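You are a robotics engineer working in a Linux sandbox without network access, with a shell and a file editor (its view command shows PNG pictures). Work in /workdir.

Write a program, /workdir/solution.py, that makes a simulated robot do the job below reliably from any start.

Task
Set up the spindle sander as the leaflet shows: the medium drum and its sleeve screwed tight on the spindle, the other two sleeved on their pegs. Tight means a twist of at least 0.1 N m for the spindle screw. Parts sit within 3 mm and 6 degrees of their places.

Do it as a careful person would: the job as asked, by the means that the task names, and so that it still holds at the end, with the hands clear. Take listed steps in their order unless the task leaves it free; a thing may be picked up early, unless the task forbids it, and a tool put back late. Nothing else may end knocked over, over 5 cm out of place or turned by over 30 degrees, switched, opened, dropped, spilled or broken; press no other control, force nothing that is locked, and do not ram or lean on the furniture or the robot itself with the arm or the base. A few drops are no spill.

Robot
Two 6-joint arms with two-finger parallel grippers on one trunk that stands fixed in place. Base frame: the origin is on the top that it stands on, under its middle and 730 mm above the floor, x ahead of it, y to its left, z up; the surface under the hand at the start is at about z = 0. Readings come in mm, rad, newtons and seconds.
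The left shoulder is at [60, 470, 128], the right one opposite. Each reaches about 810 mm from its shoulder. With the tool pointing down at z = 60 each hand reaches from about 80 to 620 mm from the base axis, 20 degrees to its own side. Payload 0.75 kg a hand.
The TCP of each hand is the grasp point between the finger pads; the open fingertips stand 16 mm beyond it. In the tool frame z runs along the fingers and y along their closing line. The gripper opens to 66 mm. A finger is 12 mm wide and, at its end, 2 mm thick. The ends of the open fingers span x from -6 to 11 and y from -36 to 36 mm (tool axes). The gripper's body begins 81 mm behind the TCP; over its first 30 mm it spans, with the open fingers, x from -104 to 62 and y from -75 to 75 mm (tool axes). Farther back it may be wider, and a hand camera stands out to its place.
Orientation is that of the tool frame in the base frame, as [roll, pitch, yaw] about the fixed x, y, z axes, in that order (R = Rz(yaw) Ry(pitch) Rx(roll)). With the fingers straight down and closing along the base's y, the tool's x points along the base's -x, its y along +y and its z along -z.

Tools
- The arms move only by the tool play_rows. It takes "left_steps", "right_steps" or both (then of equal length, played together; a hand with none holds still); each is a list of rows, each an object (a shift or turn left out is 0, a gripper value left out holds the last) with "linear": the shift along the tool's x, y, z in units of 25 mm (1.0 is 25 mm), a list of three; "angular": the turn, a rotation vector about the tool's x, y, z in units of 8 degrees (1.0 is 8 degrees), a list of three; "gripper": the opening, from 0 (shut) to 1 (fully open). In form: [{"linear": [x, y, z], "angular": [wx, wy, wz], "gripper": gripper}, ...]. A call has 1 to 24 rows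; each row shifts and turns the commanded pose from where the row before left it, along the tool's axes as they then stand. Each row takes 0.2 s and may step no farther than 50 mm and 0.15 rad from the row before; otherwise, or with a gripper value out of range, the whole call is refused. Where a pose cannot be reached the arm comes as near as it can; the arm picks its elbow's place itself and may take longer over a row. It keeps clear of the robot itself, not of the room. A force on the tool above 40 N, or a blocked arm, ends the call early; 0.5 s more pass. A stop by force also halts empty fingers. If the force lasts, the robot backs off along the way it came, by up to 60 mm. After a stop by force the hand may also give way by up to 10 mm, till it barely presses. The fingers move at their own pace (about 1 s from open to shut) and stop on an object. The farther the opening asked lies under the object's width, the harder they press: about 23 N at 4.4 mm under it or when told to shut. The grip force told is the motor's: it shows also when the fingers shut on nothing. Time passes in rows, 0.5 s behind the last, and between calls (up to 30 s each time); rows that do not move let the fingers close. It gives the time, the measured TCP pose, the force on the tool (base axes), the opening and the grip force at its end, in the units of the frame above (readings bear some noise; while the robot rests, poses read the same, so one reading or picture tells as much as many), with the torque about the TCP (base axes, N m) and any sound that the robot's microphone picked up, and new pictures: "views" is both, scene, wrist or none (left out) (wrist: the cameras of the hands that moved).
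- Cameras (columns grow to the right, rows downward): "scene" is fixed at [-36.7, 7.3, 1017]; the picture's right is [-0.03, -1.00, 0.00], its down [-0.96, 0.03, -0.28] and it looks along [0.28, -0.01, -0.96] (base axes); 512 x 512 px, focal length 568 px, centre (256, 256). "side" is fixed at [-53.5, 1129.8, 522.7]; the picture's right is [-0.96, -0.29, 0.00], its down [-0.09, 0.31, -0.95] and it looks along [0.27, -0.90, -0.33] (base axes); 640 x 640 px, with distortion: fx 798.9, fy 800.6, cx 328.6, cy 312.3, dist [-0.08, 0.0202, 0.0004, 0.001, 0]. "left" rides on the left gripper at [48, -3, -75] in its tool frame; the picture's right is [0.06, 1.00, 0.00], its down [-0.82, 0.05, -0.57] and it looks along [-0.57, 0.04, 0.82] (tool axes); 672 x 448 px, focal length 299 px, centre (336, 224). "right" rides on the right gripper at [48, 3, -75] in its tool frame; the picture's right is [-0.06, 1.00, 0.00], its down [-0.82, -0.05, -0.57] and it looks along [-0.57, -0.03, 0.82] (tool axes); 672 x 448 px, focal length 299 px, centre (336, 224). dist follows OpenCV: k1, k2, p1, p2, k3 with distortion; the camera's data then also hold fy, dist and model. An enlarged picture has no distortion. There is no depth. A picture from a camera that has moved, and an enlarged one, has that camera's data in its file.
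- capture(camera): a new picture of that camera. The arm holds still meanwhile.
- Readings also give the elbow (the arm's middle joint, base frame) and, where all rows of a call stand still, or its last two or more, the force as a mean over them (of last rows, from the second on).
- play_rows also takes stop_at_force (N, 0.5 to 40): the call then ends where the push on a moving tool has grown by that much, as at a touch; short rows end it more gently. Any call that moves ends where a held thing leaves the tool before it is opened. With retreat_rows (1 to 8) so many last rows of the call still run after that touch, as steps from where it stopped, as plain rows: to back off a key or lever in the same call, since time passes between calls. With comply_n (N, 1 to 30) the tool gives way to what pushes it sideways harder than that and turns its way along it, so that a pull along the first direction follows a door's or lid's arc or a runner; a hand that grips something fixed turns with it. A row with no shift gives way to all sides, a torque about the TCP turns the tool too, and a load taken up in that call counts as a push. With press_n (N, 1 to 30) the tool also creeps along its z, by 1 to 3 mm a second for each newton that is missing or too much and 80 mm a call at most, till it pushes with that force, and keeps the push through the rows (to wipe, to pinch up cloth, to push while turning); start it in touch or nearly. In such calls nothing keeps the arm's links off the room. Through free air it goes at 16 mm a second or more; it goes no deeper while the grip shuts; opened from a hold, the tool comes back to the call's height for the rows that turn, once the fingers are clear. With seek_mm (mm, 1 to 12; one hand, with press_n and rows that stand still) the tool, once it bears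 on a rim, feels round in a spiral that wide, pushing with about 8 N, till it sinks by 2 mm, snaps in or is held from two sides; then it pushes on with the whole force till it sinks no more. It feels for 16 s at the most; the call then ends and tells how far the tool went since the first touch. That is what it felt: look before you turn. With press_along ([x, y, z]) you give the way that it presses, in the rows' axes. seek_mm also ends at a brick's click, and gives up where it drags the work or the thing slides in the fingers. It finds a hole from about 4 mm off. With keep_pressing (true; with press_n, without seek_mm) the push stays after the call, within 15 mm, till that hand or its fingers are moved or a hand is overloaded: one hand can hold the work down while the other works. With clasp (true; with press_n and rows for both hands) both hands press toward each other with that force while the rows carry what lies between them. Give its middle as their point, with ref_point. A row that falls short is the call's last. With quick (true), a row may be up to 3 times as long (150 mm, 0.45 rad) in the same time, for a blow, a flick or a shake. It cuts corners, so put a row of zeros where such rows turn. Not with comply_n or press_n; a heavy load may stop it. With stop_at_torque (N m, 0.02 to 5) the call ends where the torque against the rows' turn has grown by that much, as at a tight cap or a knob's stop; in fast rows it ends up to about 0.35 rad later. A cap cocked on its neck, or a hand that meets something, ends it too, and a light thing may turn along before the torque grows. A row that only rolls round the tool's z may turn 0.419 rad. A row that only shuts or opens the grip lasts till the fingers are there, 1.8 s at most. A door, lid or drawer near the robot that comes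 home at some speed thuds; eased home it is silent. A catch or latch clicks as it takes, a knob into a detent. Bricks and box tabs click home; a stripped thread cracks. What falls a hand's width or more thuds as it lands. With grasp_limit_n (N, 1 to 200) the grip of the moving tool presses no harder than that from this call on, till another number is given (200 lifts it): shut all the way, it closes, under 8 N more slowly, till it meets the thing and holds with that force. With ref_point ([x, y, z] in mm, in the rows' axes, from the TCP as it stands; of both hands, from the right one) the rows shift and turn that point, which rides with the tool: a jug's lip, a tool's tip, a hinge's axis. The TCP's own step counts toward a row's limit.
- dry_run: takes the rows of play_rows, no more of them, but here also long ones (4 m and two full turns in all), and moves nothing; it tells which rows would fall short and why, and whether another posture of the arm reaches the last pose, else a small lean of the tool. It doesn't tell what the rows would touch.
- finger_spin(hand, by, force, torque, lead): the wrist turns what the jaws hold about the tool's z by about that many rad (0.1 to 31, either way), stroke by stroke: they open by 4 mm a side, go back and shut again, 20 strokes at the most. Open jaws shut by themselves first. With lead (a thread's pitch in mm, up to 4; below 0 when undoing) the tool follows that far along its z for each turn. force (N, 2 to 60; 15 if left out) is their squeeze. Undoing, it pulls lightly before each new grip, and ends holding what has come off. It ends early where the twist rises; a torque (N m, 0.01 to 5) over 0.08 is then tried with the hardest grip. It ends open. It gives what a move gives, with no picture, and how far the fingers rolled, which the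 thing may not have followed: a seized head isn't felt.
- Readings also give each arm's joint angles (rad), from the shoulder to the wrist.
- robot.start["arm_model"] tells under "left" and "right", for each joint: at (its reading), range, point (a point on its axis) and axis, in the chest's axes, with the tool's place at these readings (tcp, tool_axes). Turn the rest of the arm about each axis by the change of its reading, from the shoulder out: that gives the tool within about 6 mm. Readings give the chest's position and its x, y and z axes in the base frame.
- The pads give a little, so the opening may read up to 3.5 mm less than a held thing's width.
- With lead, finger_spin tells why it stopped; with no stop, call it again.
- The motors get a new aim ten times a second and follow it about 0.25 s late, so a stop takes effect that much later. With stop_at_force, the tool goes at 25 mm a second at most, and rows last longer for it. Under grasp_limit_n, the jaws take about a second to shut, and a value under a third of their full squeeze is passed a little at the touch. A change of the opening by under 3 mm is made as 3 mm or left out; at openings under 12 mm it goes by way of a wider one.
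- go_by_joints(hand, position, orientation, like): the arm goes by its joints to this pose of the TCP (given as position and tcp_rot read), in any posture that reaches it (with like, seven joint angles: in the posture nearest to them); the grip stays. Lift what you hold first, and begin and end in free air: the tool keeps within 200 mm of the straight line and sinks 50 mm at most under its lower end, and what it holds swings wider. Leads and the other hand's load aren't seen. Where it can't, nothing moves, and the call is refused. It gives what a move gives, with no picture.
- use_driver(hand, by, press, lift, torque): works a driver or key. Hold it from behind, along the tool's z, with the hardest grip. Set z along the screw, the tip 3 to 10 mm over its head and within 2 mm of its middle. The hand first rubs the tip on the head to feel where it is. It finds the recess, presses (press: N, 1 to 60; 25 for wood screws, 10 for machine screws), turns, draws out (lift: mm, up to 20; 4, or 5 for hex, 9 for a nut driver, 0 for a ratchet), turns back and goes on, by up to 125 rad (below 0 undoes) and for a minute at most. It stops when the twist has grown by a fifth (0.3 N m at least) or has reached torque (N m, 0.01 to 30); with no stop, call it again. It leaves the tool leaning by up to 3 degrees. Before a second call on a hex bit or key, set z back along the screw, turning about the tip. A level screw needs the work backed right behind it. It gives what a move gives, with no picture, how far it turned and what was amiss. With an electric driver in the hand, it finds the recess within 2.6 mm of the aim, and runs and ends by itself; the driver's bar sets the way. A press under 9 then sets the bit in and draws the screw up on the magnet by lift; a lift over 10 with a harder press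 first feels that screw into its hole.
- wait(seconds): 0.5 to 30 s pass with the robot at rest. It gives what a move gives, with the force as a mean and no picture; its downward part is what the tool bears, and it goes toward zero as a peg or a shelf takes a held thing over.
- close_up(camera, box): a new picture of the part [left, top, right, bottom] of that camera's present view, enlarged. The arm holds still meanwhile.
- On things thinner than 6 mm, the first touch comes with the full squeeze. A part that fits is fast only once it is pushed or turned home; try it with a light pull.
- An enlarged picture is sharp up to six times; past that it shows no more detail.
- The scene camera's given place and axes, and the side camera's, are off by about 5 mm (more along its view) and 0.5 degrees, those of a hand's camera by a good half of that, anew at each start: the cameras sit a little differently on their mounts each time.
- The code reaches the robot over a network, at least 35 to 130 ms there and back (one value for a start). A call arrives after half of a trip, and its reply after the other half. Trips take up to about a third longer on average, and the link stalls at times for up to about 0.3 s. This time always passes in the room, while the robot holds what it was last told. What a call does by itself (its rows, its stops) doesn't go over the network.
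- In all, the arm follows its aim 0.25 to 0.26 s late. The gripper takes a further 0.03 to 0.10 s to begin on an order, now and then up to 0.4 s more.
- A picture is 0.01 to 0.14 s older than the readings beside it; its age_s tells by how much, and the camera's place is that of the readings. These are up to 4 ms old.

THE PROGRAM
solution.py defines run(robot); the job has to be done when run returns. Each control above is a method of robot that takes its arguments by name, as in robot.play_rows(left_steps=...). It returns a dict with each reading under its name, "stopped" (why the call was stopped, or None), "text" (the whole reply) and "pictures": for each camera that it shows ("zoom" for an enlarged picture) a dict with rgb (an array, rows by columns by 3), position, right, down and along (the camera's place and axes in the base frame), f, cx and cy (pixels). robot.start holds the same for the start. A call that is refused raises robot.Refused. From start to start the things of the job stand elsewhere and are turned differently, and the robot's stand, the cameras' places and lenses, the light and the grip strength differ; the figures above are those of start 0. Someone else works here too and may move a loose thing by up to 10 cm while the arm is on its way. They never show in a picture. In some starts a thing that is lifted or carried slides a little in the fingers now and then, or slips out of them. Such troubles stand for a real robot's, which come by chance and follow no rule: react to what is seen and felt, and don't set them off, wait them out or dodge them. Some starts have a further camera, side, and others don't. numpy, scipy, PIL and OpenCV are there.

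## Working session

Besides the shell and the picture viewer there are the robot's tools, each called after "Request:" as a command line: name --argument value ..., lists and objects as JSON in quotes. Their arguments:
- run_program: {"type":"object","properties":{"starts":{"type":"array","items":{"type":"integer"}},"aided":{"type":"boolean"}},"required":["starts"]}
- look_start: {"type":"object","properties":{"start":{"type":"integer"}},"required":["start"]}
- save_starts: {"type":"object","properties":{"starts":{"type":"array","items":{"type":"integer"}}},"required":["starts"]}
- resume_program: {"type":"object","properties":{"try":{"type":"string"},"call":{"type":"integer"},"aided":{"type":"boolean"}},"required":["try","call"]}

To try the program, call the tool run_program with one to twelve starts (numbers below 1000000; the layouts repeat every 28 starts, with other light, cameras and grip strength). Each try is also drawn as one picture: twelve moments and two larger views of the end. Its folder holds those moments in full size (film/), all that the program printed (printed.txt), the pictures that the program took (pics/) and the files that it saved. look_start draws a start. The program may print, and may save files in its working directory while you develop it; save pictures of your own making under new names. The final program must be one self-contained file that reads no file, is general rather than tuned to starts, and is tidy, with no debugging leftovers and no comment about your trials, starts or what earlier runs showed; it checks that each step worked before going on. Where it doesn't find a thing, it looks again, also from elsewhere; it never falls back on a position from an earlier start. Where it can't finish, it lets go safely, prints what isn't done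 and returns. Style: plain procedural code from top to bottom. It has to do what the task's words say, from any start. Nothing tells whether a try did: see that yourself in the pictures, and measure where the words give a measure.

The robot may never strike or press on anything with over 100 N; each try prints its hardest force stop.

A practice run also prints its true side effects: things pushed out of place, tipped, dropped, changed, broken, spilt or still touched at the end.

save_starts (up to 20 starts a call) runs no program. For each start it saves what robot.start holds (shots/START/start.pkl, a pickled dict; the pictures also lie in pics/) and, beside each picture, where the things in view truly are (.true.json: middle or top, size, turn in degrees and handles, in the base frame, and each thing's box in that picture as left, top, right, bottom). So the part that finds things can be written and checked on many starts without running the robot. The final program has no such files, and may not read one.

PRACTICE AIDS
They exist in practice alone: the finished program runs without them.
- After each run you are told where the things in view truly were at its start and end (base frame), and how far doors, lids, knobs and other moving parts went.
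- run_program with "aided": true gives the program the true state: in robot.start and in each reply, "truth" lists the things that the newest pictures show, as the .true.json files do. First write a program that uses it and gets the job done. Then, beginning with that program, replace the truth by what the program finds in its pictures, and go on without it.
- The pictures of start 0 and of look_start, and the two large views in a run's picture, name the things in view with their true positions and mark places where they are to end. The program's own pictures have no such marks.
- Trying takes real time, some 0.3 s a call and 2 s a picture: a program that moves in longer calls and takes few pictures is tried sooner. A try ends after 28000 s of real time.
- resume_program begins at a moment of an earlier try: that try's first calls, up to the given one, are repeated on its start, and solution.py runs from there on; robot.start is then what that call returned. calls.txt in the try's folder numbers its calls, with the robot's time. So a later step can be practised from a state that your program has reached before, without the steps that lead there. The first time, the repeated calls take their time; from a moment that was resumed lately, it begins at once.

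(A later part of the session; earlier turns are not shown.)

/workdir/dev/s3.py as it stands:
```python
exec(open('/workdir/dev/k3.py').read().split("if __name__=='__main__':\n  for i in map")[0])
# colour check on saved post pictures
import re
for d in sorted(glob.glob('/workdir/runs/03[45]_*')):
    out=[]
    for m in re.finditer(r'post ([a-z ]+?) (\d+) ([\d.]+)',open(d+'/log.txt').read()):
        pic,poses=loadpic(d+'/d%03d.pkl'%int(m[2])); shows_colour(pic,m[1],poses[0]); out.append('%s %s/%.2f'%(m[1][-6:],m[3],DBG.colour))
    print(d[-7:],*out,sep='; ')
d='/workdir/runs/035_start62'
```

View /workdir/v/m.png

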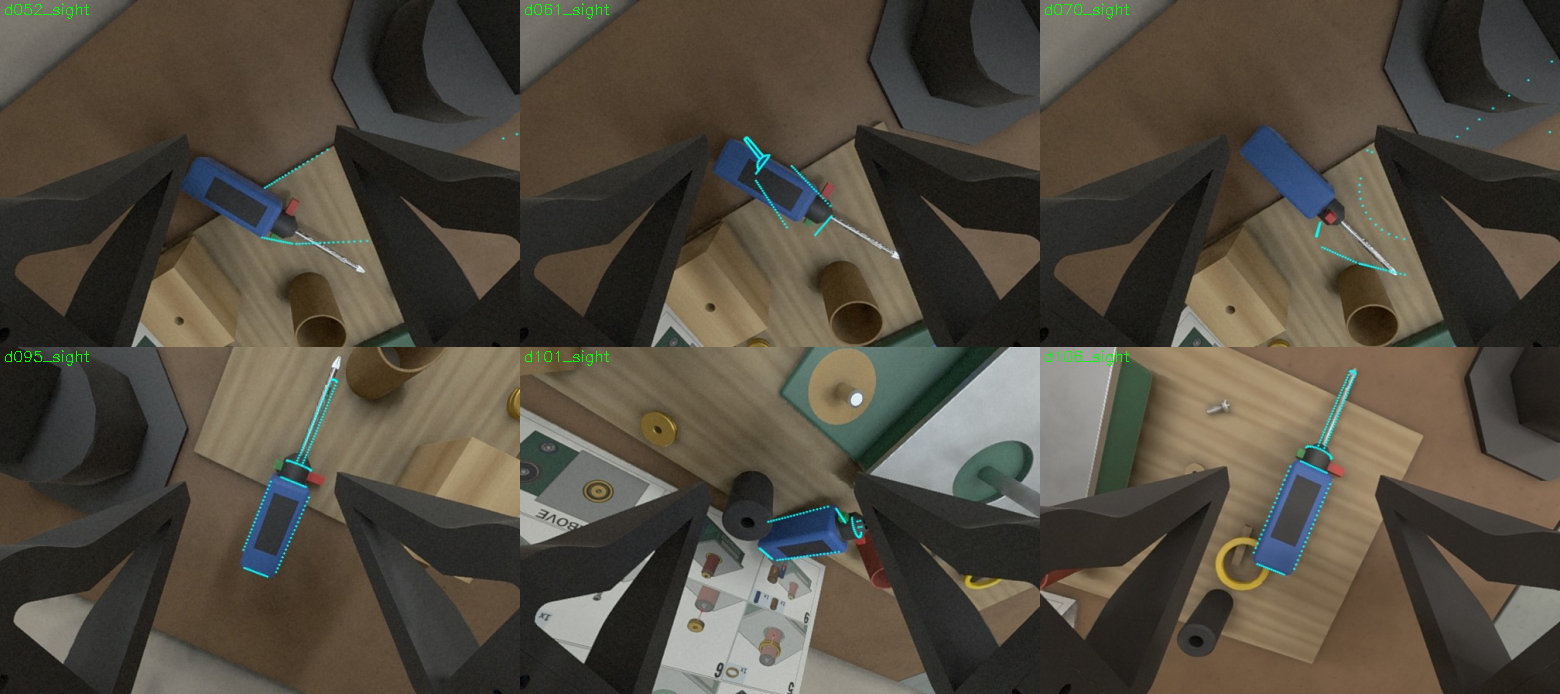

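```bash
cd /workdir && ls && wc -l src/*.py && cat src/j_driver.py
```

```text
build.py
chk.py
dev
insp.py
lg
lgq
lgs
m.py
mont.py
pics
runs
shots
solution.py
src
src_041
src_046
src_048
src_049
src_050
start0
tab.py
v
   116 src/a_const.py
   100 src/b_geom.py
   360 src/c_edges.py
   124 src/d_arm.py
   165 src/e_room.py
   281 src/f_look.py
   388 src/g_survey.py
   252 src/h_plan.py
   261 src/i_work.py
   316 src/j_driver.py
   115 src/k_job.py
  2478 total


# ---------------------------------------------------------------- tightening the screw

def fit_driver(pic, guess, lowest, reach):
    """The driver's pose in the camera's frame, searched within reach pixels, or None."""
    guess = guess @ frame(origin=DRIVER.grip * UP)
    scales = 1 + np.linspace(-1, 1, 5) * reach / 400
    tilts = np.linspace(-1, 1, 3) * 0.07 if reach < 40 else np.linspace(-1, 1, 5) * 0.16
    for patched in (True, False):
        outline = handle_outline(lowest, patched)
        starts = [slide_outline(pic, variants(guess @ nudge([0, 0, z, 0, tilt, 0]), np.zeros(3), scales), outline,
                                reach, False) for z in (-10, 0, 10) for tilt in tilts]
        pose, share, _ = max((fit_outline(pic, start, outline, [3, 3, 3, 0.03, 0.04, 0.04], (8, 6, 4, 3, 2), False)
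                              for start in [guess, *starts]), key=lambda found: found[1])
        log('  driver', show('driver', pic, [(pose, outline, False)]), patched, round(share, 2), (invert(guess) @ pose)[:3, 3], turn_vector((invert(guess) @ pose)[:3, :3]) / DEG)  #DBG
        if share > 0.7:
            return pose @ frame(origin=-DRIVER.grip * UP)
    return None


def measure_driver(arm, lowest=0):
    """Measures how the driver sits in the fingers. Returns whether it was seen there."""
    pic = snap(arm)
    for reach in (10, 60):
        pose = fit_driver(pic, invert(arm.mount) @ arm.grasp, lowest, reach)
        if pose is not None:
            arm.grasp = arm.mount @ pose
            return holding(arm, 'driver')
    return False


def look_past_driver(arm, place, radius):
    pic = snap(arm, place, radius)
    pic.held = 'driver', invert(arm.mount) @ arm.grasp
    return pic


def find_head(arm, expected, reach):
    """The pose of the screw head's top, searched within reach mm by way of the disc under it, or None."""
    screw, disc = PARTS['screw'], PARTS['clamp disc']

    def disc_outline(eye):
        edges = part_edges('clamp disc', eye)
        return edges[np.hypot(edges[:, 0], edges[:, 1]) > disc.r - 2]

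    def head_outline(eye):
        return screw_edges(eye + screw.h * UP, False) - np.r_[screw.h * UP, 0, 0, 0]

    pic = look_past_driver(arm, carry(expected, -8 * UP), disc.r + 4 + reach)
    guess = invert(pic.view) @ expected @ frame(origin=-(disc.h + 7) * UP)
    starts = [slide_outline(pic, [pose], disc_outline, int((reach + 2) * pic.f / guess[2, 3]))
              for pose in variants(guess, np.zeros(3), (0.97, 0.985, 1, 1.015, 1.03))]
    below, share, _ = max((fit_outline(pic, start, disc_outline, [3, 3, 4, 0.003, 0.003, 0.001]) for start in starts),
                          key=lambda found: found[1])
    head, head_share, _ = max((fit_outline(pic, below @ frame(origin=(disc.h + height) * UP), head_outline,
                                           [0.3, 0.3, 2, 0.002, 0.002, 0.001], (4, 3, 2)) for height in (4, 6, 8, 10)),
                              key=lambda found: found[1])
    log('  head', show('head', pic, [(head, head_outline, True), (below, disc_outline, True), (pic.held[1], driver_edges, False)]), round(share, 2), round(head_share, 2), (invert(below) @ head)[:3, 3], (invert(expected) @ pic.view @ head)[:3, 3])  #DBG
    return pic.view @ head if share > 0.4 and head_share > 0.5 else None


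def find_socket(arm, expected, reach):
    """The pose of the mouth of the driver's hole in its block, searched within reach mm, or None."""
    def outline(eye):
        return np.vstack([rectangle_edges([0, 0, 0], BLOCK_HALF[::-1], 4), circle_edges([0, 0, 0], SOCKET_RADIUS, 60)])

    pic = look_past_driver(arm, expected[:3, 3], 50 + reach)
    guess = invert(pic.view) @ expected
    starts = variants(guess, np.zeros(3), turns=[(0, 0, a * DEG) for a in (-6, -3, 0, 3, 6)])
    guess = slide_outline(pic, starts, outline, int((reach + 2) * pic.f / guess[2, 3]))
    pose, share, _ = fit_outline(pic, guess, outline, [3, 3, 3, 0.003, 0.003, 0.04])
    log('  socket', show('socket', pic, [(pose, outline, True), (pic.held[1], driver_edges, False)]), round(share, 2), (invert(expected) @ pic.view @ pose)[:3, 3])  #DBG
    return pic.view @ pose if share > 0.45 else None


def aim_driver(cell, arm, find, target, leeway):
    """Brings the driver's tip just over a target. Returns the target's pose as last seen, or None."""
    solids, shape, axis = solids_of(cell, arm), hand_shape(2 * DRIVER.r), target[:3, 2]
    headings = HEADINGS if find is find_head else [0]
    tools = [target @ frame(about_z(heading)) @ invert(arm.grasp) for heading in headings]
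    tool = min(tools, key=lambda tool: pose_cost(solids, arm.hand, tool, (-15, 15, 45), shape))
    if not travel(cell, arm, shifted(tool, 45 * axis)):
        return None
    for height, gain, reach in [(28, 0.9, 16), (14, 0.8, 5)] + [(5, 0.6, 2)] * 10:
        come_down(arm, tool_for(arm, shifted(target, height * axis)), gain)
        target = find(arm, target, reach) if measure_driver(arm) else None
        if target is None:
            return None
        over = invert(target) @ tool_now(arm) @ arm.grasp
        log(' tip', over[:3, 3], over[:2, 2] / DEG, arm.force)  #DBG
        if height < 10 and np.hypot(*over[:2, 3]) < leeway:
            return target
        leeway += 0.05
    return None


def in_block(cell):
    return cell.driver is not None and cell.driver[2, 2] > 0.9


def grip_driver(cell, arm, driver, lowest):
    """Shuts the fingers on the driver at that pose and lifts it. They let go again if it is not between them."""
    set_opening(arm, 0, grasp_limit_n=DRIVER.squeeze)
    arm.grasp = invert(tool_now(arm)) @ driver
    log('  width', round(arm.width - 2 * DRIVER.r, 1))  #DBG
    if measure_driver(arm, lowest) or not in_block(cell) and holding(arm, 'driver'):
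        arm.held, cell.driver = 'driver', None
        rise(arm, SOCKET_DEPTH + 36, step=8)
        measure_driver(arm)
    else:
        leave_driver(cell, arm)


def leave_driver(cell, arm):
    set_opening(arm, FULL_OPENING)
    arm.held = None
    go_straight(arm, shifted(tool_aimed(arm), 12 * cell.driver[:3, 0] + 90 * UP), 10)


def draw_driver(cell, arm):
    """Takes the driver out of its block by its sides, so that the camera sees its tip."""
    grasp = grasp_pose('driver', DRIVER_LEAN)
    backed = shifted(grasp, [14, 0, 0])
    if not bring_hand(cell, arm, shifted(cell.driver @ backed, (headroom(arm.hand, cell.driver @ backed) + 5) * UP)):
        return
    for height, reach in ((85, 100), (60, 20)):
        come_down(arm, shifted(cell.driver @ backed, height * UP), 0.9)
        pic = snap(arm)
        pose = fit_driver(pic, invert(pic.view) @ cell.driver, SOCKET_DEPTH, reach)
        if pose is None:
            return
        driver = pic.view @ pose
        cell.stand = cell.driver = frame(swing(driver[:3, 2], UP) @ driver[:3, :3], driver[:3, 3])
    if go_straight(arm, shifted(driver @ grasp, 8 * UP), 8):
        go_straight(arm, shifted(driver @ grasp, 0.7 * miss_of(arm, tool_aimed(arm), DRIVER.pad)), 4)
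        log('  at driver', miss_of(arm, driver @ grasp, DRIVER.pad) @ driver[:3, :3], arm.force)  #DBG
        grip_driver(cell, arm, driver, SOCKET_DEPTH)
    else:
        leave_driver(cell, arm)


def search_driver(cell):
    """Looks for the driver with the scene camera, then with the hands' cameras."""
    survey(cell, 'driver')
    for place in [cell.sander[:3, 3], *carry(cell.board, [(x, y, 0) for x, y in ROUND_BOARD])]:
        arm, view = viewpoint(cell, place) if cell.driver is None else (None, None)
        if view is not None and bring_hand(cell, arm, view):
            cell.driver = spot_driver(cell, snap(arm))


def fallen_poses(cell):
    """Poses of the fallen driver's grip at the heights, slopes and rolls that look alike to the scene camera."""
    ray = unit(carry(cell.driver, DRIVER.grip * UP) - cell.camera.view[:3, 3] - cell.scene_shift)
    across = unit(np.cross(ray, cell.driver[:3, 2]))
    axes = [turn(slope * DEG * across) @ cell.driver[:3, 2] for slope in range(-60, 61, 6)]
    return [frame(about_z(np.arctan2(y, x)) @ about_y(np.arccos(z)) @ about_z(np.pi + roll * DEG),
                  at_level(cell.camera, ray, level) + cell.scene_shift)
            for x, y, z in axes if abs(z) < 0.85 for level in range(21, 150, 12) for roll in (-30, 0, 30)]


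def sight_driver(cell):
    """Corrects the fallen driver's pose from a hand's camera."""
    arm, view = viewpoint(cell, carry(cell.driver, DRIVER_BALANCE * UP))
    if view is not None and bring_hand(cell, arm, view):
        pic, guesses = snap(arm), fallen_poses(cell)
        pose, share = max((match(pic, guesses[i::9], handle_outline(0, False), 24, [6, 6, 6, 0.08, 0.08, 0.15])
                           for i in range(9)), key=lambda found: found[1])
        log('  sight', show('sight', pic, [(invert(pic.view) @ pose, handle_outline(0, False), False)]), round(share, 2), pose[:3, 3], pose[:3, 2], pose[:3, 0])  #DBG
        if share > 0.5:
            cell.driver = pose @ frame(origin=-DRIVER.grip * UP)


def fallen_grasps():
    """The tool's poses in the frame of the fallen driver, each with its cost and whether it is fit for work."""
    for level, lean, raised, turned in product((-20, -10, 0, 10, 20, 30), range(-56, 43, 14), (0, 8, 15), (0, 1)):
        grasp = frame(turn([turned * np.pi, 0, 0]), [raised, 0, DRIVER_BALANCE + level]) @ shifted(
            grasp_pose('driver', DRIVER_LEAN + lean * DEG), -DRIVER.grip * UP)
        fit = abs(lean) < 20 and not raised and not turned and level > -15
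        yield abs(level) / 8 + raised / 5 + abs(lean) / 20 + AWKWARD * (not fit), grasp, fit


def plan_lift(cell):
    """The cheapest way to pick the fallen driver up; the cost is infinite if there is none."""
    solids, shape = solids_of(Record(**{**vars(cell), 'driver': None})), hand_shape(DRIVER_OPENING)
    plans = [Record(cost=cost + pose_cost(solids, arm.hand, cell.driver @ grasp, (0, 30, 70), shape)
                    + AWKWARD * (fit and arm.hand != DRIVER_HAND) - 4 * (cell.driver @ grasp)[2, 2],
                    arm=arm, grasp=grasp, fit=fit and arm.hand == DRIVER_HAND)
             for arm in cell.arms for cost, grasp, fit in fallen_grasps()]
    return min(plans, key=lambda plan: plan.cost)


def driver_rest(cell, arm):
    """The pose in which to lay the held driver down so that it can be taken up for work."""
    solids, shape = solids_of(cell), hand_shape(DRIVER_OPENING)
    grasp = shifted(grasp_pose('driver', DRIVER_LEAN), (DRIVER_BALANCE - DRIVER.grip) * UP)
    return min((group[1] for _, group in rest_choices(cell, solids, 'driver')),
               key=lambda rest: rest_cost(solids, arm.hand, 'driver', arm.grasp, rest)
               + pose_cost(solids, DRIVER_HAND, rest @ grasp, (0, 30, 70), shape))


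def lift_driver(cell):
    """Picks the fallen driver up or clears the way to it. Returns False if neither can be done.

    If it can only be taken in a grasp that is unfit for work, it is laid down in a better place.
    """
    sight_driver(cell)
    plan = plan_lift(cell)
    log('plan driver', round(plan.cost, 1), plan.arm.hand, plan.fit, plan.grasp[:3, 3], plan.grasp[:3, 2], plan.grasp[1, 1], DBG.t)  #DBG
    if plan.cost == np.inf:
        return clear_round(cell, carry(cell.driver, DRIVER_BALANCE * UP))
    arm, tool = plan.arm, cell.driver @ plan.grasp
    if bring_hand(cell, arm, shifted(tool, max(headroom(arm.hand, tool), 70) * UP)):
        for height, reach in ((70, 39), (45, 15)):
            come_down(arm, shifted(tool, height * way_out(tool)), 0.9)
            pic = snap(arm)
            pose = fit_driver(pic, invert(pic.view) @ cell.driver, 0, reach)
            cell.driver = cell.driver if pose is None else pic.view @ pose
            tool = cell.driver @ plan.grasp
        set_opening(arm, DRIVER_OPENING)
        come_down(arm, shifted(tool, 40 * way_out(tool)))
        sink(arm, tool, DRIVER.pad, way_out(tool))
        log('  at driver', miss_of(arm, tool, DRIVER.pad) @ cell.driver[:3, :3], arm.force)  #DBG
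        grip_driver(cell, arm, cell.driver, 0)
    if not arm.held:
        shun(cell, arm, tool)
    elif not plan.fit or abs(lean_of(arm.grasp) - DRIVER_LEAN) > 21 * DEG:
        put_down(cell, arm, driver_rest(cell, arm))
    return True


def fetch_driver(cell, arm):
    """Gets the driver into the hand from its block or from where it has fallen. Returns whether the hand holds it."""
    for attempt in range(7):
        if still_held(arm):
            return True
        if not in_block(cell) or attempt > 1:
            rise(arm, 60)
            search_driver(cell)
        if cell.driver is not None: log('===== driver', attempt, carry(cell.driver, DRIVER.grip * UP), cell.driver[:3, 2], DBG.t)  #DBG
        if in_block(cell):
            draw_driver(cell, arm)
        elif cell.driver is None and attempt > 0 or cell.driver is not None and not lift_driver(cell):
            break
    return still_held(arm)


def press_driver(arm, head, force):
    """Presses the driver on the screw, which makes it run, while it gets on. Returns whether its clutch let go."""
    depths = [-np.inf] * 2
    for spell in range(6):
        take_readings(arm, arm.robot.play_rows(**{arm.hand + '_steps': [{}] * 20}, press_n=force,
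                                               press_along=(-arm.grasp[:3, 2]).tolist()))
        tip = carry(invert(head) @ tool_now(arm), arm.grasp[:3, 3])
        log(' press', tip, arm.force, arm.torque, arm.heard, DBG.t)  #DBG
        depths.append(-tip[2])
        if 'click' in arm.heard or arm.stopped or depths[-1] < depths[-3] + 0.6 or np.linalg.norm(tip) > 28:
            break
    return 'click' in arm.heard


def drive_screw(cell, arm, force):
    """Runs the screw home and draws the driver off it. Returns whether the clutch let go on the seated screw."""
    expected = seat_pose(cell.sander, 'screw') @ frame(origin=(PARTS['screw'].h + 4) * UP)
    head = aim_driver(cell, arm, find_head, expected, 0.7)
    if head is None:
        return False
    axis = head[:3, 2]
    sink(arm, tool_for(arm, shifted(head, -2 * axis)), arm.grasp[:3, 3], axis)
    slack = arm.torque @ axis
    clicked = press_driver(arm, head, force)
    for step in range(5):
        if arm.torque @ axis > slack + 0.12:
            go_straight(arm, tool_aimed(arm) @ arm.grasp @ frame(about_z(DEG)) @ invert(arm.grasp), 8)
            log(' unwind', round(slack, 2), arm.torque, arm.heard)  #DBG
    for step in range(12):
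        if carry(invert(head) @ tool_now(arm), arm.grasp[:3, 3])[2] < 22:
            go_straight(arm, shifted(tool_aimed(arm), 15 * axis), 8)
    settle(arm, arm.q)
    log(' settled', (arm.q - arm.aim) / DEG, DBG.t)  #DBG
    return clicked


def return_driver(cell, arm):
    """Sets the driver back into its block. Returns whether it stands there."""
    mouth = aim_driver(cell, arm, find_socket, cell.stand @ frame(origin=SOCKET_DEPTH * UP), 1.0)
    if mouth is None:
        return False
    cell.stand, tip = mouth @ frame(origin=-SOCKET_DEPTH * UP), arm.grasp[:3, 3]
    if sink(arm, tool_for(arm, shifted(mouth, -12 * UP)), tip) < 6:
        go_straight(arm, tool_for(arm, shifted(cell.stand, 6 * UP)), 5, stop_at_force=20)
        sink(arm, tool_for(arm, cell.stand), tip)
    log(' returned', carry(invert(cell.stand) @ tool_now(arm), tip), arm.force)  #DBG
    if measure_driver(arm, SOCKET_DEPTH) and carry(invert(cell.stand) @ tool_now(arm), arm.grasp[:3, 3])[2] < 15:
        cell.driver = cell.stand
        leave_driver(cell, arm)
        return True
    rise(arm, SOCKET_DEPTH + 20)
    return False


def tighten(cell):
    """Tightens the screw with the driver and puts that back. Returns whether the screw is tight."""
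    arm, tight = cell.arms[HANDS.index(DRIVER_HAND)], False
    for attempt in range(5):
        if tight or not fetch_driver(cell, arm):
            break
        tight = drive_screw(cell, arm, DRIVER_PRESS + attempt)
    for attempt in range(5):
        if in_block(cell) or not fetch_driver(cell, arm) or return_driver(cell, arm):
            break
    if arm.held:
        put_down(cell, arm)
    if not in_block(cell):
        print('Not done: the screwdriver is not back in its block.')
    return tight
```

```bash
cd /workdir && cat dev/xr.py dev/res_r.py dev/dset.py dev/lib.py; cat /tmp/s3.py; ls runs | tail -20
```

```text
# practice harness: drops the driver again and again on its way to the spindle
def tell(cell, tag):
    r = cell.robot.capture(camera='scene'); t = r.get('truth') or []
    t = t if isinstance(t, list) else t.get('things', [])
    log(tag, *[(x['name'][-6:], x['centre'], x.get('axis'), x.get('now')) for x in t if 'driver' in x['name'] or 'way bar' in x['name']])
def run(robot):
    cell, steps = dev_start(new_cell(robot), [])
    if not any(survey(cell) and calibrate(cell) for attempt in range(3)): return
    arm = cell.arms[1]; rng = np.random.default_rng([int(abs(cell.board[0, 3]) * 10), SEED])
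    for k in range(CYCLES + 1):
        ok = fetch_driver(cell, arm)
        if k: print('cycle', k, 'recovered' if ok else 'FAILED', round(DBG.t)); log('RESULT', k, ok, DBG.t)
        if not ok: tell(cell, 'TRUTH end'); return
        if k == CYCLES: break
        if k:
            measure_driver(arm); travel(cell, arm, shifted(cell.stand, 110 * UP) @ invert(arm.grasp))
        solids, shape = solids_of(cell, arm), hand_shape(2 * DRIVER.r)
        target = seat_pose(cell.sander, 'screw') @ frame(origin=28 * UP)
        tool = min([target @ frame(about_z(h)) @ invert(arm.grasp) for h in HEADINGS], key=lambda tool: pose_cost(solids, arm.hand, tool, (-15, 15, 45), shape))
        way = free_way(solids, arm.hand, arm.aim - arm.trim + arm.offsets, joints_of(arm.hand, shifted(tool, 45 * UP)), hand_shape(arm.width, arm.held, arm.grasp))
        path = joint_path(way, 25); f = rng.uniform(0.15, 1.0)
        follow(arm, path[:max(1, int(f * len(path)))]); set_opening(arm, 50); cell.robot.wait(seconds=1.5); set_opening(arm, 66)
        log('DROP driver', k + 1, round(f, 2), DBG.t)
        arm.held = None; rise(arm, 60); park(cell, arm); tell(cell, 'TRUTH'); dump(cell, 'drop%d' % (k + 1))
    for attempt in range(3):
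        if in_block(cell) or not fetch_driver(cell, arm) or return_driver(cell, arm): break
    print('in block', in_block(cell))
RESUME=None
SEED=1
CYCLES=4
import re,ast
def dset(pattern='051_*'):
    out=[]
    for r in sorted(glob.glob('/workdir/runs/'+pattern)):
        truth=None; k=0; bench=None
        for l in open(r+'/log.txt'):
            if l.startswith('DROP driver'): k=int(l.split()[2])
            if l.startswith('TRUTH') and 'end' not in l[:10]:
                m=re.search(r"' shaft', (\[[^]]*\]), (\[[^]]*\])",l); truth=None
                if m: c,a=map(np.array,map(ast.literal_eval,m.groups())); truth=(c+129*a,a)
            if l.startswith('survey'): bench=r+'/bench%d.pkl'%float(l.split()[1])
            if l.startswith('  sight'):
                out.append(Record(run=r,k=k,bench=bench,sight=r+'/d%03d.pkl'%int(l.split()[1]),truth=truth,tag=r[-3:]+'c%d/%s'%(k,l.split()[1]))); truth=None
    return out
def cell_of(s):
    return pickle.load(open(s.run+'/drop%d.pkl'%s.k,'rb'))[1]
import glob,pickle,sys,json; sys.path.insert(0,"/workdir")
for f in sorted(glob.glob('/workdir/src/*.py'))+['/workdir/dev/dbg.py']: exec(compile(open(f).read(),f,'exec'))
def grid(ims,n,w=None):
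    if w: ims=[cv2.resize(i,(w,w*i.shape[0]//i.shape[1]),interpolation=cv2.INTER_AREA) for i in ims]
    H=max(i.shape[0] for i in ims); W=max(i.shape[1] for i in ims)
    ims=[np.pad(i,((0,H-i.shape[0]),(0,W-i.shape[1]),(0,0))) for i in ims]
    ims=ims+[ims[0]*0]*(-len(ims)%n)
    cv2.imwrite('/workdir/v/m.png',np.vstack([np.hstack(ims[i:i+n]) for i in range(0,len(ims),n)])[...,::-1])
TN={'washer':'bottom washer','medium drum':'medium rubber drum','medium sleeve':'medium sanding sleeve','throat ring':'throat ring','clamp disc':'clamp disc','screw':'spindle screw','large drum':'large rubber drum','small drum':'small rubber drum','large sleeve':'large sanding sleeve','small sleeve':'small sanding sleeve'}
def loadpic(f):
    tag,p,poses=pickle.load(open(f,'rb'))
    rgb=cv2.imdecode(p.png,1)
    pic=as_picture(dict(rgb=rgb,right=p.view[:3,0],down=p.view[:3,1],along=p.view[:3,2],position=p.view[:3,3],f=p.f,cx=p.centre[0]+.5,cy=p.centre[1]+.5))
    pic.bare=pic.free.copy(); pic.free=np.unpackbits(p.free)[:rgb.shape[0]*rgb.shape[1]].reshape(rgb.shape[:2]).astype(bool); pic.held=p.held
    return pic,poses
def sub(f,a,b,c=1):
    s=open(f).read(); assert a in s,(f,a); open(f,'w').write(s.replace(a,b,c))
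exec(open('/workdir/dev/lib.py').read()); exec(open('/workdir/dev/dset.py').read())
log=lambda *a:None
D=dset(); print(len(D),sum(s.truth is not None for s in D)); ims=[]
for s in D:
    if s.tag in ('201c3/52','201c3/61','201c3/70','201c3/95','201c4/101','199c2/26','188c3/34','196c4/42'):
        pic,_=loadpic(s.bench); cell=cell_of(s); d=spot_driver(cell,pic); m=carry(d,150*UP)
        near=from_above(pic,m,140,0.7); near.rgb=np.clip(near.image*(0.5+0.5*near.free[...,None]),0,255).astype(np.uint8)
        ims.append(overlay(near,[(invert(near.view)@d,lambda e:driver_edges(e,0,False),False)]))
grid(ims,4)
050_start192
050_start193
050_start194
050_start195
050_start196
050_start197
050_start198
050_start199
050_start200
050_start201
050_start202
050_start203
051_start180
051_start184
051_start188
051_start192
051_start196
051_start199
051_start201
051_start203
```

```bash
cd /workdir && cat src/a_const.py src/b_geom.py src/e_room.py
```

```text
"""Sets up the spindle sander as its leaflet shows.

The scene camera maps the bench. Each arm is then calibrated against the sander, and every part is
picked and fitted by matching its known outline in the hand's camera. Lengths are in mm and angles in
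rad. A pose is a 4 x 4 matrix in the base frame. A part's origin is the middle of its lower end, with z
along its axis. The sander's origin is where the spindle meets the table's top, with x toward the pegs.
"""
from itertools import product
from types import SimpleNamespace as Record

import cv2
import numpy as np
from scipy.optimize import least_squares
from scipy.spatial.transform import Rotation

UP = np.array([0.0, 0.0, 1.0])
DEG = np.pi / 180
UPRIGHT = np.cos(2.5 * DEG)

# The arms.
HANDS = ('left', 'right')
SIDE = {'left': 1, 'right': -1}
SHOULDER = {'left': np.array([60.0, 470.0, 128.0]), 'right': np.array([60.0, -470.0, 128.0])}
UPPER_ARM, FOREARM, HAND_LENGTH, ELBOW_BEND = 305.94, 300.0, 199.7, 0.1974
JOINT_LOW = np.array([-1.6, -1.2, 0.42, -2.6, 0.3, -2.95])
JOINT_HIGH = np.array([2.2, 1.15, 2.8, 2.6, 2.12, 2.95])
JOINT_SWEEP = np.array([500, 500, 400, 250, 250, 250])
RUN_UP = np.array([0.017, -0.03, -0.03, -0.024, 0.02, 0.02])
FULL_OPENING, PAD_GIVE = 66.0, 0.4
FINGER_TIP = np.array([3.0, 0.0, 16.2])
PARKED = np.array([170.0, 0.0, 200.0])
OFFSET_DOUBT = np.array([0.015, 0.02, 0.03, 0.04, 0.04, 0.04])
MOUNT_DOUBT = np.array([0.004, 0.006, 0.004])
SANDER_DOUBT = np.array([10, 10, 10, 0.04, 0.04, 0.03])

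# The hand's shape. A finger's sections: way back from its end, its span in x and its faces beyond the opening.
FINGER_SECTIONS = ((0, -2, 8, 0, 2), (12, -6, 10, 1, 8), (25, -11, 13, 2, 14), (40, -16, 16, 4, 21),
                   (58, -20, 20, 4, 29), (78, -24, 24, 4, 36))
HAND_BLOCKS = (((-24, -75, -111), (24, 75, -81), (3, 7, 2)), ((32, -20, -100), (66, 20, -66), (3, 3, 2)),
               ((-110, -25, -135), (-45, 25, -96), (4, 3, 2)), ((-40, -40, -175), (40, 40, -125), (3, 3, 2)))
LINK_RADIUS, POLE_RADIUS, POLE_TOP, FOOT_RADIUS, FOOT_TOP = 50.0, 45.0, 900.0, 110.0, 40.0
TURRET_RADIUS, TURRET_TOP = 80.0, 300.0
FINGER_END_POINTS, SURFACES = 16, 4
AWKWARD, REST_NEAR = 9.0, np.array([280.0, 0.0, 0.0])
HEADINGS = np.arange(0, 360, 15) * DEG
ROUGH_LEANS = np.array([-30, -20, -12, -6, 0, 6, 12, 20, 30, 45]) * DEG

# The sander.
TABLE_HALF, TABLE_UNDER = (85.0, 80.0), -7.2
HOLE_RADIUS, HOLE_FLOOR = 31.0, -8.0
SPINDLE_RADIUS, SPINDLE_TOP, DRUM_TOP = 6.35, 70.5, 67.0
PLATE_TOP, PLATE_END, PLATE_HALF, PAD_TOP, SANDER_FOOT = -55.0, 180.5, 70.0, -53.8, -69.5
LARGE_PEG, SMALL_PEG, PEG_TOP = (137.6, 32.05), (137.6, -45.3), -5.0
LARGE_PAD, SMALL_PAD, SANDER_WEIGHT = 30.2, 17.15, (20.0, 0.0, -50.0)

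# The bench and the board that the things stand on.
BENCH_MIDDLE, BENCH_HALF, WORK_HALF, TILE = np.array([350.0, 0.0, 0.0]), (375, 600), (310, 540), 300
BOARD_HALF, BOARD_TOP, SANDER_LEVEL = (160.0, 400.0), 12.0, 82.0
STANDS, STAND_RADIUS = {'washer': (35, 190, 8), 'throat ring': (29, 275, 10), 'screw': (-35, 185, 14)}, 12
TOOL_BLOCK, BLOCK_HALF, BLOCK_TOP, DRIVER_HALF = (100, -340, 0), (35, 52.5), 70, (25, 27)
RIGHT_WALL, BACK_WALL = -612, 380
LEAFLET_FOOT, LEAFLET_LEAN, LEAFLET_HALF, LEAFLET_HEIGHT = 202, 27 * DEG, 210, 297

# Where the hands look for a lost part, in the sander's frame and in the board's.
BESIDE_SANDER = ((0, 125), (0, -125), (-130, 0), (150, 0))
ROUND_BOARD = ((130, 330), (-120, 460), (-230, 220), (150, 0), (-230, -220), (-120, -460), (170, -330))

# Brightness, redness and yellowness of each material against the bench: the usual values and their spread.
TINT = np.float32([[1 / 3, 1, 0], [1 / 3, -1, 1], [1 / 3, 0, -1]])
COLOURS = {'black': ((-1.0, -0.19, -0.3), (0.6, 0.1, 0.12)), 'steel': ((0.1, -0.17, -0.27), (0.8, 0.09, 0.1)),
           'red': ((-0.9, 0.68, -0.05), (1.0, 0.2, 0.2)), 'yellow': ((0.0, 0.03, 1.1), (0.7, 0.15, 0.35)),
           'brass': ((0.1, 0.0, 0.52), (0.8, 0.16, 0.2)), 'brown': ((-0.7, 0.13, 0.28), (0.7, 0.09, 0.11)),
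           'blue': ((-0.8, -0.55, -0.8), (1.0, 0.18, 0.25))}
COLOUR_NOISE = 0.02

# The leeway that a part's pose has while it is matched to a picture, by how it rests.
UPRIGHT_DOUBT = [5, 5, 1, 0.002, 0.002, 0.002]
LYING_DOUBT = [1, 5, 5, 0.1, 0.02, 0.002]
LEANING_DOUBT = [3, 3, 3, 0.15, 0.15, 0.002]

# The parts, in the leaflet's order. r, bore and h: radii and height. rim and mouth: their chamfers. The tool's
# point pad grips the axis at the height grip. On the sander a part enters at the level entry and rests at
# seat, while the fingers stay above the level stop.
TALL = dict(pad=(3, 0, 8), grip=57.5, stop=PAD_TOP)
DRUM = dict(TALL, bore=6.9, h=70.0, rim=2.0, mouth=1.0, colour='black', squeeze=14)
SLEEVE = dict(TALL, h=69.0, rim=0.3, mouth=0.4, squeeze=8)
FLAT = dict(pad=FINGER_TIP, rim=0.85, mouth=0.95, squeeze=200)
PARTS = {
    'washer': Record(**FLAT, r=21.5, bore=6.85, h=5.0, colour='steel', grip=-0.5,
                     seat=(0, 0, HOLE_FLOOR), entry=SPINDLE_TOP, stop=-5.0),
    'medium drum': Record(**DRUM, r=19.05, seat=(0, 0, HOLE_FLOOR + 5), entry=SPINDLE_TOP),
    'medium sleeve': Record(**SLEEVE, r=21.5, bore=19.6, colour='red', seat=(0, 0, HOLE_FLOOR + 5), entry=DRUM_TOP),
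    'throat ring': Record(**FLAT, r=30.0, bore=23.0, h=8.0, colour='yellow', grip=2.5,
                          seat=(0, 0, HOLE_FLOOR), entry=DRUM_TOP, stop=0.0),
    'clamp disc': Record(**FLAT, r=17.0, bore=3.45, h=9.0, colour='brass', grip=2.5,
                         seat=(0, 0, DRUM_TOP), entry=SPINDLE_TOP, stop=DRUM_TOP),
    'screw': Record(pad=(4, 0, 13), r=5.5, bore=0.0, h=24.0, rim=0.7, mouth=0.0, colour='steel', grip=21.4, squeeze=200,
                    seat=(0, 0, DRUM_TOP + 9 - 20), entry=DRUM_TOP + 9, stop=DRUM_TOP + 15),
    'large drum': Record(**DRUM, r=25.4, seat=(*LARGE_PEG, PAD_TOP), entry=PEG_TOP),
    'small drum': Record(**DRUM, r=12.7, seat=(*SMALL_PEG, PAD_TOP), entry=PEG_TOP),
    'large sleeve': Record(**SLEEVE, r=27.85, bore=25.95, colour='brown', seat=(*LARGE_PEG, PAD_TOP),
                           entry=PAD_TOP + 70),
    'small sleeve': Record(**SLEEVE, r=15.15, bore=13.25, colour='blue', seat=(*SMALL_PEG, PAD_TOP),
                           entry=PAD_TOP + 70),
}

# The electric screwdriver. Its origin is the bit's tip, and its black patches face along x. It runs when pressed.
DRIVER = Record(pad=(3, 0, 3), grip=178.0, r=21.0, h=220.0, squeeze=200)
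THINGS = {**PARTS, 'driver': DRIVER}
HANDLE_LOW, HANDLE_ROUND, PATCH_HALF, PATCH_LOW, PATCH_TOP = 113.3, 6.3, 13.0, 127.7, 192.3
NOSE_RADIUS, NOSE_LOW, SHAFT_RADIUS, BIT_RADIUS, BIT_TOP, POINT_TOP = 14.0, 94.7, 3.3, 3.0, 24.0, 5.0
SOCKET_RADIUS, SOCKET_DEPTH = 4.9, 64.0
DRIVER_HAND, DRIVER_LEAN, DRIVER_BALANCE, DRIVER_OPENING, DRIVER_PRESS = 'right', -76 * DEG, 163.0, 54, 10
METALS = ('steel', 'brass')
SHANK_RADIUS, SHANK_LENGTH, HEAD_FACE, HEAD_RECESS, DISC_RECESS = 2.9, 20.0, 4.42, 2.88, 4.25
SCREW_TILT, SCREW_LOOSE, SEATED = 81.5 * DEG, 6.0, 3.0


# ---------------------------------------------------------------- poses and kinematics

def turn(vector):
    return cv2.Rodrigues(np.asarray(vector, float))[0]


def turn_vector(matrix):
    return Rotation.from_matrix(matrix).as_rotvec()


def frame(axes=np.eye(3), origin=(0, 0, 0)):
    pose = np.eye(4)
    pose[:3, :3], pose[:3, 3] = axes, origin
    return pose


def invert(pose):
    return frame(pose[:3, :3].T, -pose[:3, :3].T @ pose[:3, 3])


def nudge(step):
    """The pose of a small shift and turn, given as six numbers."""
    return frame(turn(step[3:6]), step[:3])


def shifted(pose, shift):
    return frame(pose[:3, :3], pose[:3, 3] + shift)


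def carry(pose, points):
    return np.asarray(points, float) @ pose[:3, :3].T + pose[:3, 3]


def unit(vector):
    return vector / (np.linalg.norm(vector, axis=-1, keepdims=True) + 1e-12)


def angle_between(a, b):
    return np.arccos(np.clip(unit(a) @ unit(b), -1, 1))


def swing(a, b):
    """The shortest turn that takes direction a to direction b."""
    return turn(unit(np.cross(a, b) + [1e-9, 0, 0]) * angle_between(a, b))


def about_z(angle):
    c, s = np.cos(angle), np.sin(angle)
    return np.array([[c, -s, 0], [s, c, 0], [0, 0, 1]])


def about_y(angle):
    c, s = np.cos(angle), np.sin(angle)
    return np.array([[c, 0, s], [0, 1, 0], [-s, 0, c]])


def pointing_down(heading, lean=0.0):
    """Tool axes with the camera looking toward the heading and the fingers leaning the same way."""
    return about_z(heading) @ about_y(np.pi - lean)


def elbow_of(hand, q):
    return SHOULDER[hand] + about_z(-SIDE[hand] * q[0]) @ about_y(q[1] + ELBOW_BEND) @ (UPPER_ARM * UP)


def tool_of(hand, q):
    s = -SIDE[hand]
    forearm = about_z(s * q[0]) @ about_y(q[1] + q[2])
    axes = forearm @ about_z(s * q[3]) @ about_y(q[4]) @ about_z(s * q[5])
    return frame(axes, elbow_of(hand, q) + FOREARM * forearm[:, 2] + HAND_LENGTH * axes[:, 2])


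def joints_of(hand, tool):
    """Joint angles for a tool pose, elbow up; the arm is stretched toward a pose that is too far."""
    s = -SIDE[hand]
    wrist = tool[:3, 3] - HAND_LENGTH * tool[:3, 2] - SHOULDER[hand]
    span = np.clip(np.linalg.norm(wrist), 50, UPPER_ARM + FOREARM - 1e-6)
    heading = np.arctan2(wrist[1], wrist[0])
    upper = np.arctan2(np.hypot(wrist[0], wrist[1]), wrist[2]) - np.arccos(
        (UPPER_ARM ** 2 + span ** 2 - FOREARM ** 2) / (2 * UPPER_ARM * span))
    bend = np.arccos((span ** 2 - UPPER_ARM ** 2 - FOREARM ** 2) / (2 * UPPER_ARM * FOREARM))
    m = (about_z(heading) @ about_y(upper + bend)).T @ tool[:3, :3]
    return np.array([s * heading, upper - ELBOW_BEND, bend + ELBOW_BEND, s * np.arctan2(m[1, 2], m[0, 2]),
                     np.arccos(np.clip(m[2, 2], -1, 1)), s * np.arctan2(m[2, 1], -m[2, 0])])


def wrist_reach(q):
    """How far the wrist is from the shoulder's upright axis, near which the arm cannot follow a straight way."""
    return UPPER_ARM * np.sin(q[1] + ELBOW_BEND) + FOREARM * np.sin(q[1] + q[2])


def joint_room(q):
    """How far the joint nearest to its limit is from it."""
    return min((q - JOINT_LOW).min(), (JOINT_HIGH - q).min())


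def heading_from(hand, point):
    return np.arctan2(point[1] - SHOULDER[hand][1], point[0] - SHOULDER[hand][0])


# ---------------------------------------------------------------- keeping clear

def box(pose, low, high):
    low, high = np.array(low, float), np.array(high, float)
    return pose @ frame(origin=(low + high) / 2), (high - low) / 2, False


def slab(pose, half, low, high):
    return box(pose, (*np.negative(half), low), (*half, high))


def cylinder(pose, radius, low, high):
    return pose @ frame(origin=(0, 0, (low + high) / 2)), np.array([radius, radius, (high - low) / 2]), True


def seat_pose(sander, name, level=None):
    x, y, z = PARTS[name].seat
    return sander @ frame(origin=(x, y, z if level is None else level))


def sander_gap(board, sander):
    """How far the sander's foot is above the board where that bears it. It may hang tilted over the edge."""
    x, y, _ = carry(invert(board) @ sander, SANDER_WEIGHT)
    support = carry(board, [*np.clip([x, y], np.negative(BOARD_HALF), BOARD_HALF), 0])
    return SANDER_FOOT - carry(invert(sander), support)[2]


def stand_on(board):
    """The driver's pose in its block, with a patch facing the board's right end."""
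    return board @ frame(about_z(-90 * DEG), np.add(TOOL_BLOCK, (BLOCK_TOP - SOCKET_DEPTH) * UP))


def middle_of(name, pose):
    return carry(pose, THINGS[name].h / 2 * UP)


def sander_solids(cell, foot=SANDER_FOOT):
    """The sander from the level foot upward, with the parts that are on it."""
    sander = cell.sander
    return [slab(sander, TABLE_HALF, foot, 0), box(sander, (0, -PLATE_HALF, foot), (PLATE_END, PLATE_HALF, PLATE_TOP)),
            cylinder(sander, SPINDLE_RADIUS, 0, SPINDLE_TOP),
            *(cylinder(sander @ frame(origin=(*peg, 0)), SPINDLE_RADIUS, PLATE_TOP, PEG_TOP)
              for peg in (LARGE_PEG, SMALL_PEG)),
            *(cylinder(seat_pose(sander, name), PARTS[name].r, 0, PARTS[name].h) for name in cell.fitted)]


def fixed_solids(cell):
    """What else stands on the bench. A leaflet that was not seen is taken to stand all along the board."""
    leaflet, half = cell.leaflet, LEAFLET_HALF
    if leaflet is None:
        leaflet, half = cell.board @ frame(origin=(LEAFLET_FOOT, 0, -BOARD_TOP)), BOARD_HALF[1]
    driver = [] if cell.driver is None else [slab(cell.driver, DRIVER_HALF, NOSE_LOW, DRIVER.h + 2),
                                             cylinder(cell.driver, 2 * SHAFT_RADIUS, 0, NOSE_LOW)]
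    return [slab(cell.stand, BLOCK_HALF[::-1], SOCKET_DEPTH - BLOCK_TOP, SOCKET_DEPTH), *driver,
            box(leaflet @ frame(about_y(LEAFLET_LEAN)), (0, -half, 0), (60, half, LEAFLET_HEIGHT)),
            cylinder(np.eye(4), POLE_RADIUS, 0, POLE_TOP), cylinder(np.eye(4), POLE_RADIUS + 20, 0, FOOT_TOP),
            *(cylinder(frame(origin=SHOULDER[hand] * [1, 1, 0]), radius, 0, top) for hand in HANDS
              for radius, top in ((FOOT_RADIUS, FOOT_TOP), (TURRET_RADIUS, TURRET_TOP)))]


def solids_of(cell, arm=None, but=None):
    """Everything that an arm has to keep clear of, as boxes and cylinders, apart from the named part."""
    middle = frame(origin=cell.board[:3, 3])
    found = [slab(np.eye(4), (1500, 1500), -50, 0), slab(cell.board, BOARD_HALF, -50, 0),
             *sander_solids(cell, SANDER_FOOT - 50), *fixed_solids(cell),
             box(middle, (-900, -1500, -50), (900, RIGHT_WALL, 1500)),
             box(middle, (BACK_WALL, -900, -50), (900, 900, 1500))]
    found += [cylinder(cell.board @ frame(origin=(x, y, 0)), STAND_RADIUS, 0, top) for x, y, top in STANDS.values()]
    found += [cylinder(pose, PARTS[name].r + 3, 0, PARTS[name].h) for name, pose in cell.parts.items() if name != but]
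    found += [cylinder(tool_now(other), 120, -350, 20) for other in cell.arms if arm and other is not arm]
    return Record(back=np.array([invert(pose) for pose, _, _ in found]), half=np.array([s[1] for s in found]),
                  round=np.array([s[2] for s in found]), shunned=cell.shunned)


def distances(solids, points):
    """The distance of each point from each solid, below zero inside it."""
    local = np.abs(np.asarray(points) @ solids.back[:, :3, :3].transpose(0, 2, 1) + solids.back[:, None, :3, 3])
    local[solids.round, :, 0] = np.linalg.norm(local[solids.round, :, :2], axis=2)
    local[solids.round, :, 1] = 0
    beyond = local - solids.half[:, None]
    return np.linalg.norm(np.maximum(beyond, 0), axis=2) + np.minimum(beyond.max(2), 0)


def hand_shape(opening, held=None, grasp=None):
    """Points of the hand and of what it holds, in tool axes, each with the room that it needs."""
    points = [(x, side * (opening / 2 + y), FINGER_TIP[2] - back, min(back / 6, 6))
              for back, low, high, inner, outer in FINGER_SECTIONS
              for side in (-1, 1) for x in (low, high) for y in (inner, outer)]
    for low, high, counts in HAND_BLOCKS:
        grid = np.meshgrid(*[np.linspace(*span) for span in zip(low, high, counts)], [8])
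        points += list(np.stack(grid, -1).reshape(-1, 4))
    if held:
        part = THINGS[held]
        rims = np.vstack([circle_edges([0, 0, z], part.r, 10)[:, :3] for z in (0, part.h / 2, part.h)])
        points += list(np.c_[carry(grasp, rims), np.zeros(len(rims))])
    return np.array(points)


def room_to(solids, hand, q, shape):
    """The room left between each solid and each point of an arm that stands at these true joint angles."""
    tool = tool_of(hand, q)
    links = np.linspace(carry(tool, [0, 0, -HAND_LENGTH]), elbow_of(hand, q), 6)
    return distances(solids, np.vstack([carry(tool, shape[:, :3]), links])) - np.r_[shape[:, 3], [LINK_RADIUS] * 6]


def clearance(solids, hand, q, shape):
    return room_to(solids, hand, q, shape).min()


def detours(hand, q):
    """Joint angles above a pose: its own, with the tool lifted, and with the arm swung up about its shoulder."""
    lifted = [joints_of(hand, shifted(tool_of(hand, q), height * UP)) for height in (50, 110, 180)]
    swung = [q + [0, -angle, 0, 0, angle * np.cos(q[3]), 0] for angle in (0.11, 0.22, 0.33, 0.44)]
    others = np.clip(lifted + swung, np.minimum(q, JOINT_LOW), np.maximum(q, JOINT_HIGH))
    return [q] + [p for p in others if np.abs(p - q).max() < 1 and wrist_reach(p) > 110]


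def least_spare(solids, hand, path, shape, ends, limit):
    """By how much a path keeps clear beyond what its ends allow. The count stops once it is under the limit."""
    least = np.inf
    for q in path:
        needed = min(25, *(room - 2 + 0.1 * np.linalg.norm((q - end) * JOINT_SWEEP) for end, room in ends))
        least = min(least, clearance(solids, hand, q, shape) - needed)
        if least < limit:
            break
    return least


def free_way(solids, hand, first, last, shape):
    """The corners of the shortest way between two joint poses that keeps well clear, or else of the clearest."""
    ends = [(q, clearance(solids, hand, q, shape)) for q in (first, last)]
    ways = [np.array([first, a, (a + b) / 2 + [aside, 0, 0, 0, 0, 0], b, last])
            for a in detours(hand, first) for b in detours(hand, last) for aside in (0, -0.3, 0.3)]
    best, chosen = -np.inf, None
    for way in sorted(ways, key=lambda way: np.linalg.norm(np.diff(way, axis=0) * JOINT_SWEEP, axis=1).sum()):
        spare = least_spare(solids, hand, joint_path(way, 25), shape, ends, best)
        if spare > best:
            best, chosen = spare, way
        if spare >= 0:
            break
    log('travel', hand, round(np.abs(chosen[1] - first).max(), 2), round(np.abs(chosen[3] - last).max(), 2), round(best, 1), np.round([e[1] for e in ends]), np.round(chosen[2] - (chosen[1] + chosen[3]) / 2, 1)[0])  #DBG
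    return chosen


def travel(cell, arm, goal, opening=None):
    """Takes the tool through free air to a pose. Returns whether it got there."""
    if arm.adrift:
        settle(arm, arm.q)
    shape = hand_shape(max(arm.width, opening or 0), arm.held, arm.grasp)
    way = free_way(solids_of(cell, arm, arm.held), arm.hand, arm.aim - arm.trim + arm.offsets,
                   joints_of(arm.hand, goal), shape)
    if not follow(arm, joint_path(way, 25 if arm.held else 38), opening):
        return False
    if np.abs(arm.aim - arm.q).max() > 0.09:
        log('ADRIFT', (arm.aim - arm.q) / DEG)  #DBG
        settle(arm, arm.aim)
    return True


def park(cell, arm):
    goal = frame(pointing_down(0), SHOULDER[arm.hand] + PARKED)
    if np.linalg.norm(tool_now(arm)[:3, 3] - goal[:3, 3]) > 30:
        travel(cell, arm, goal, None if arm.held else FULL_OPENING)
```

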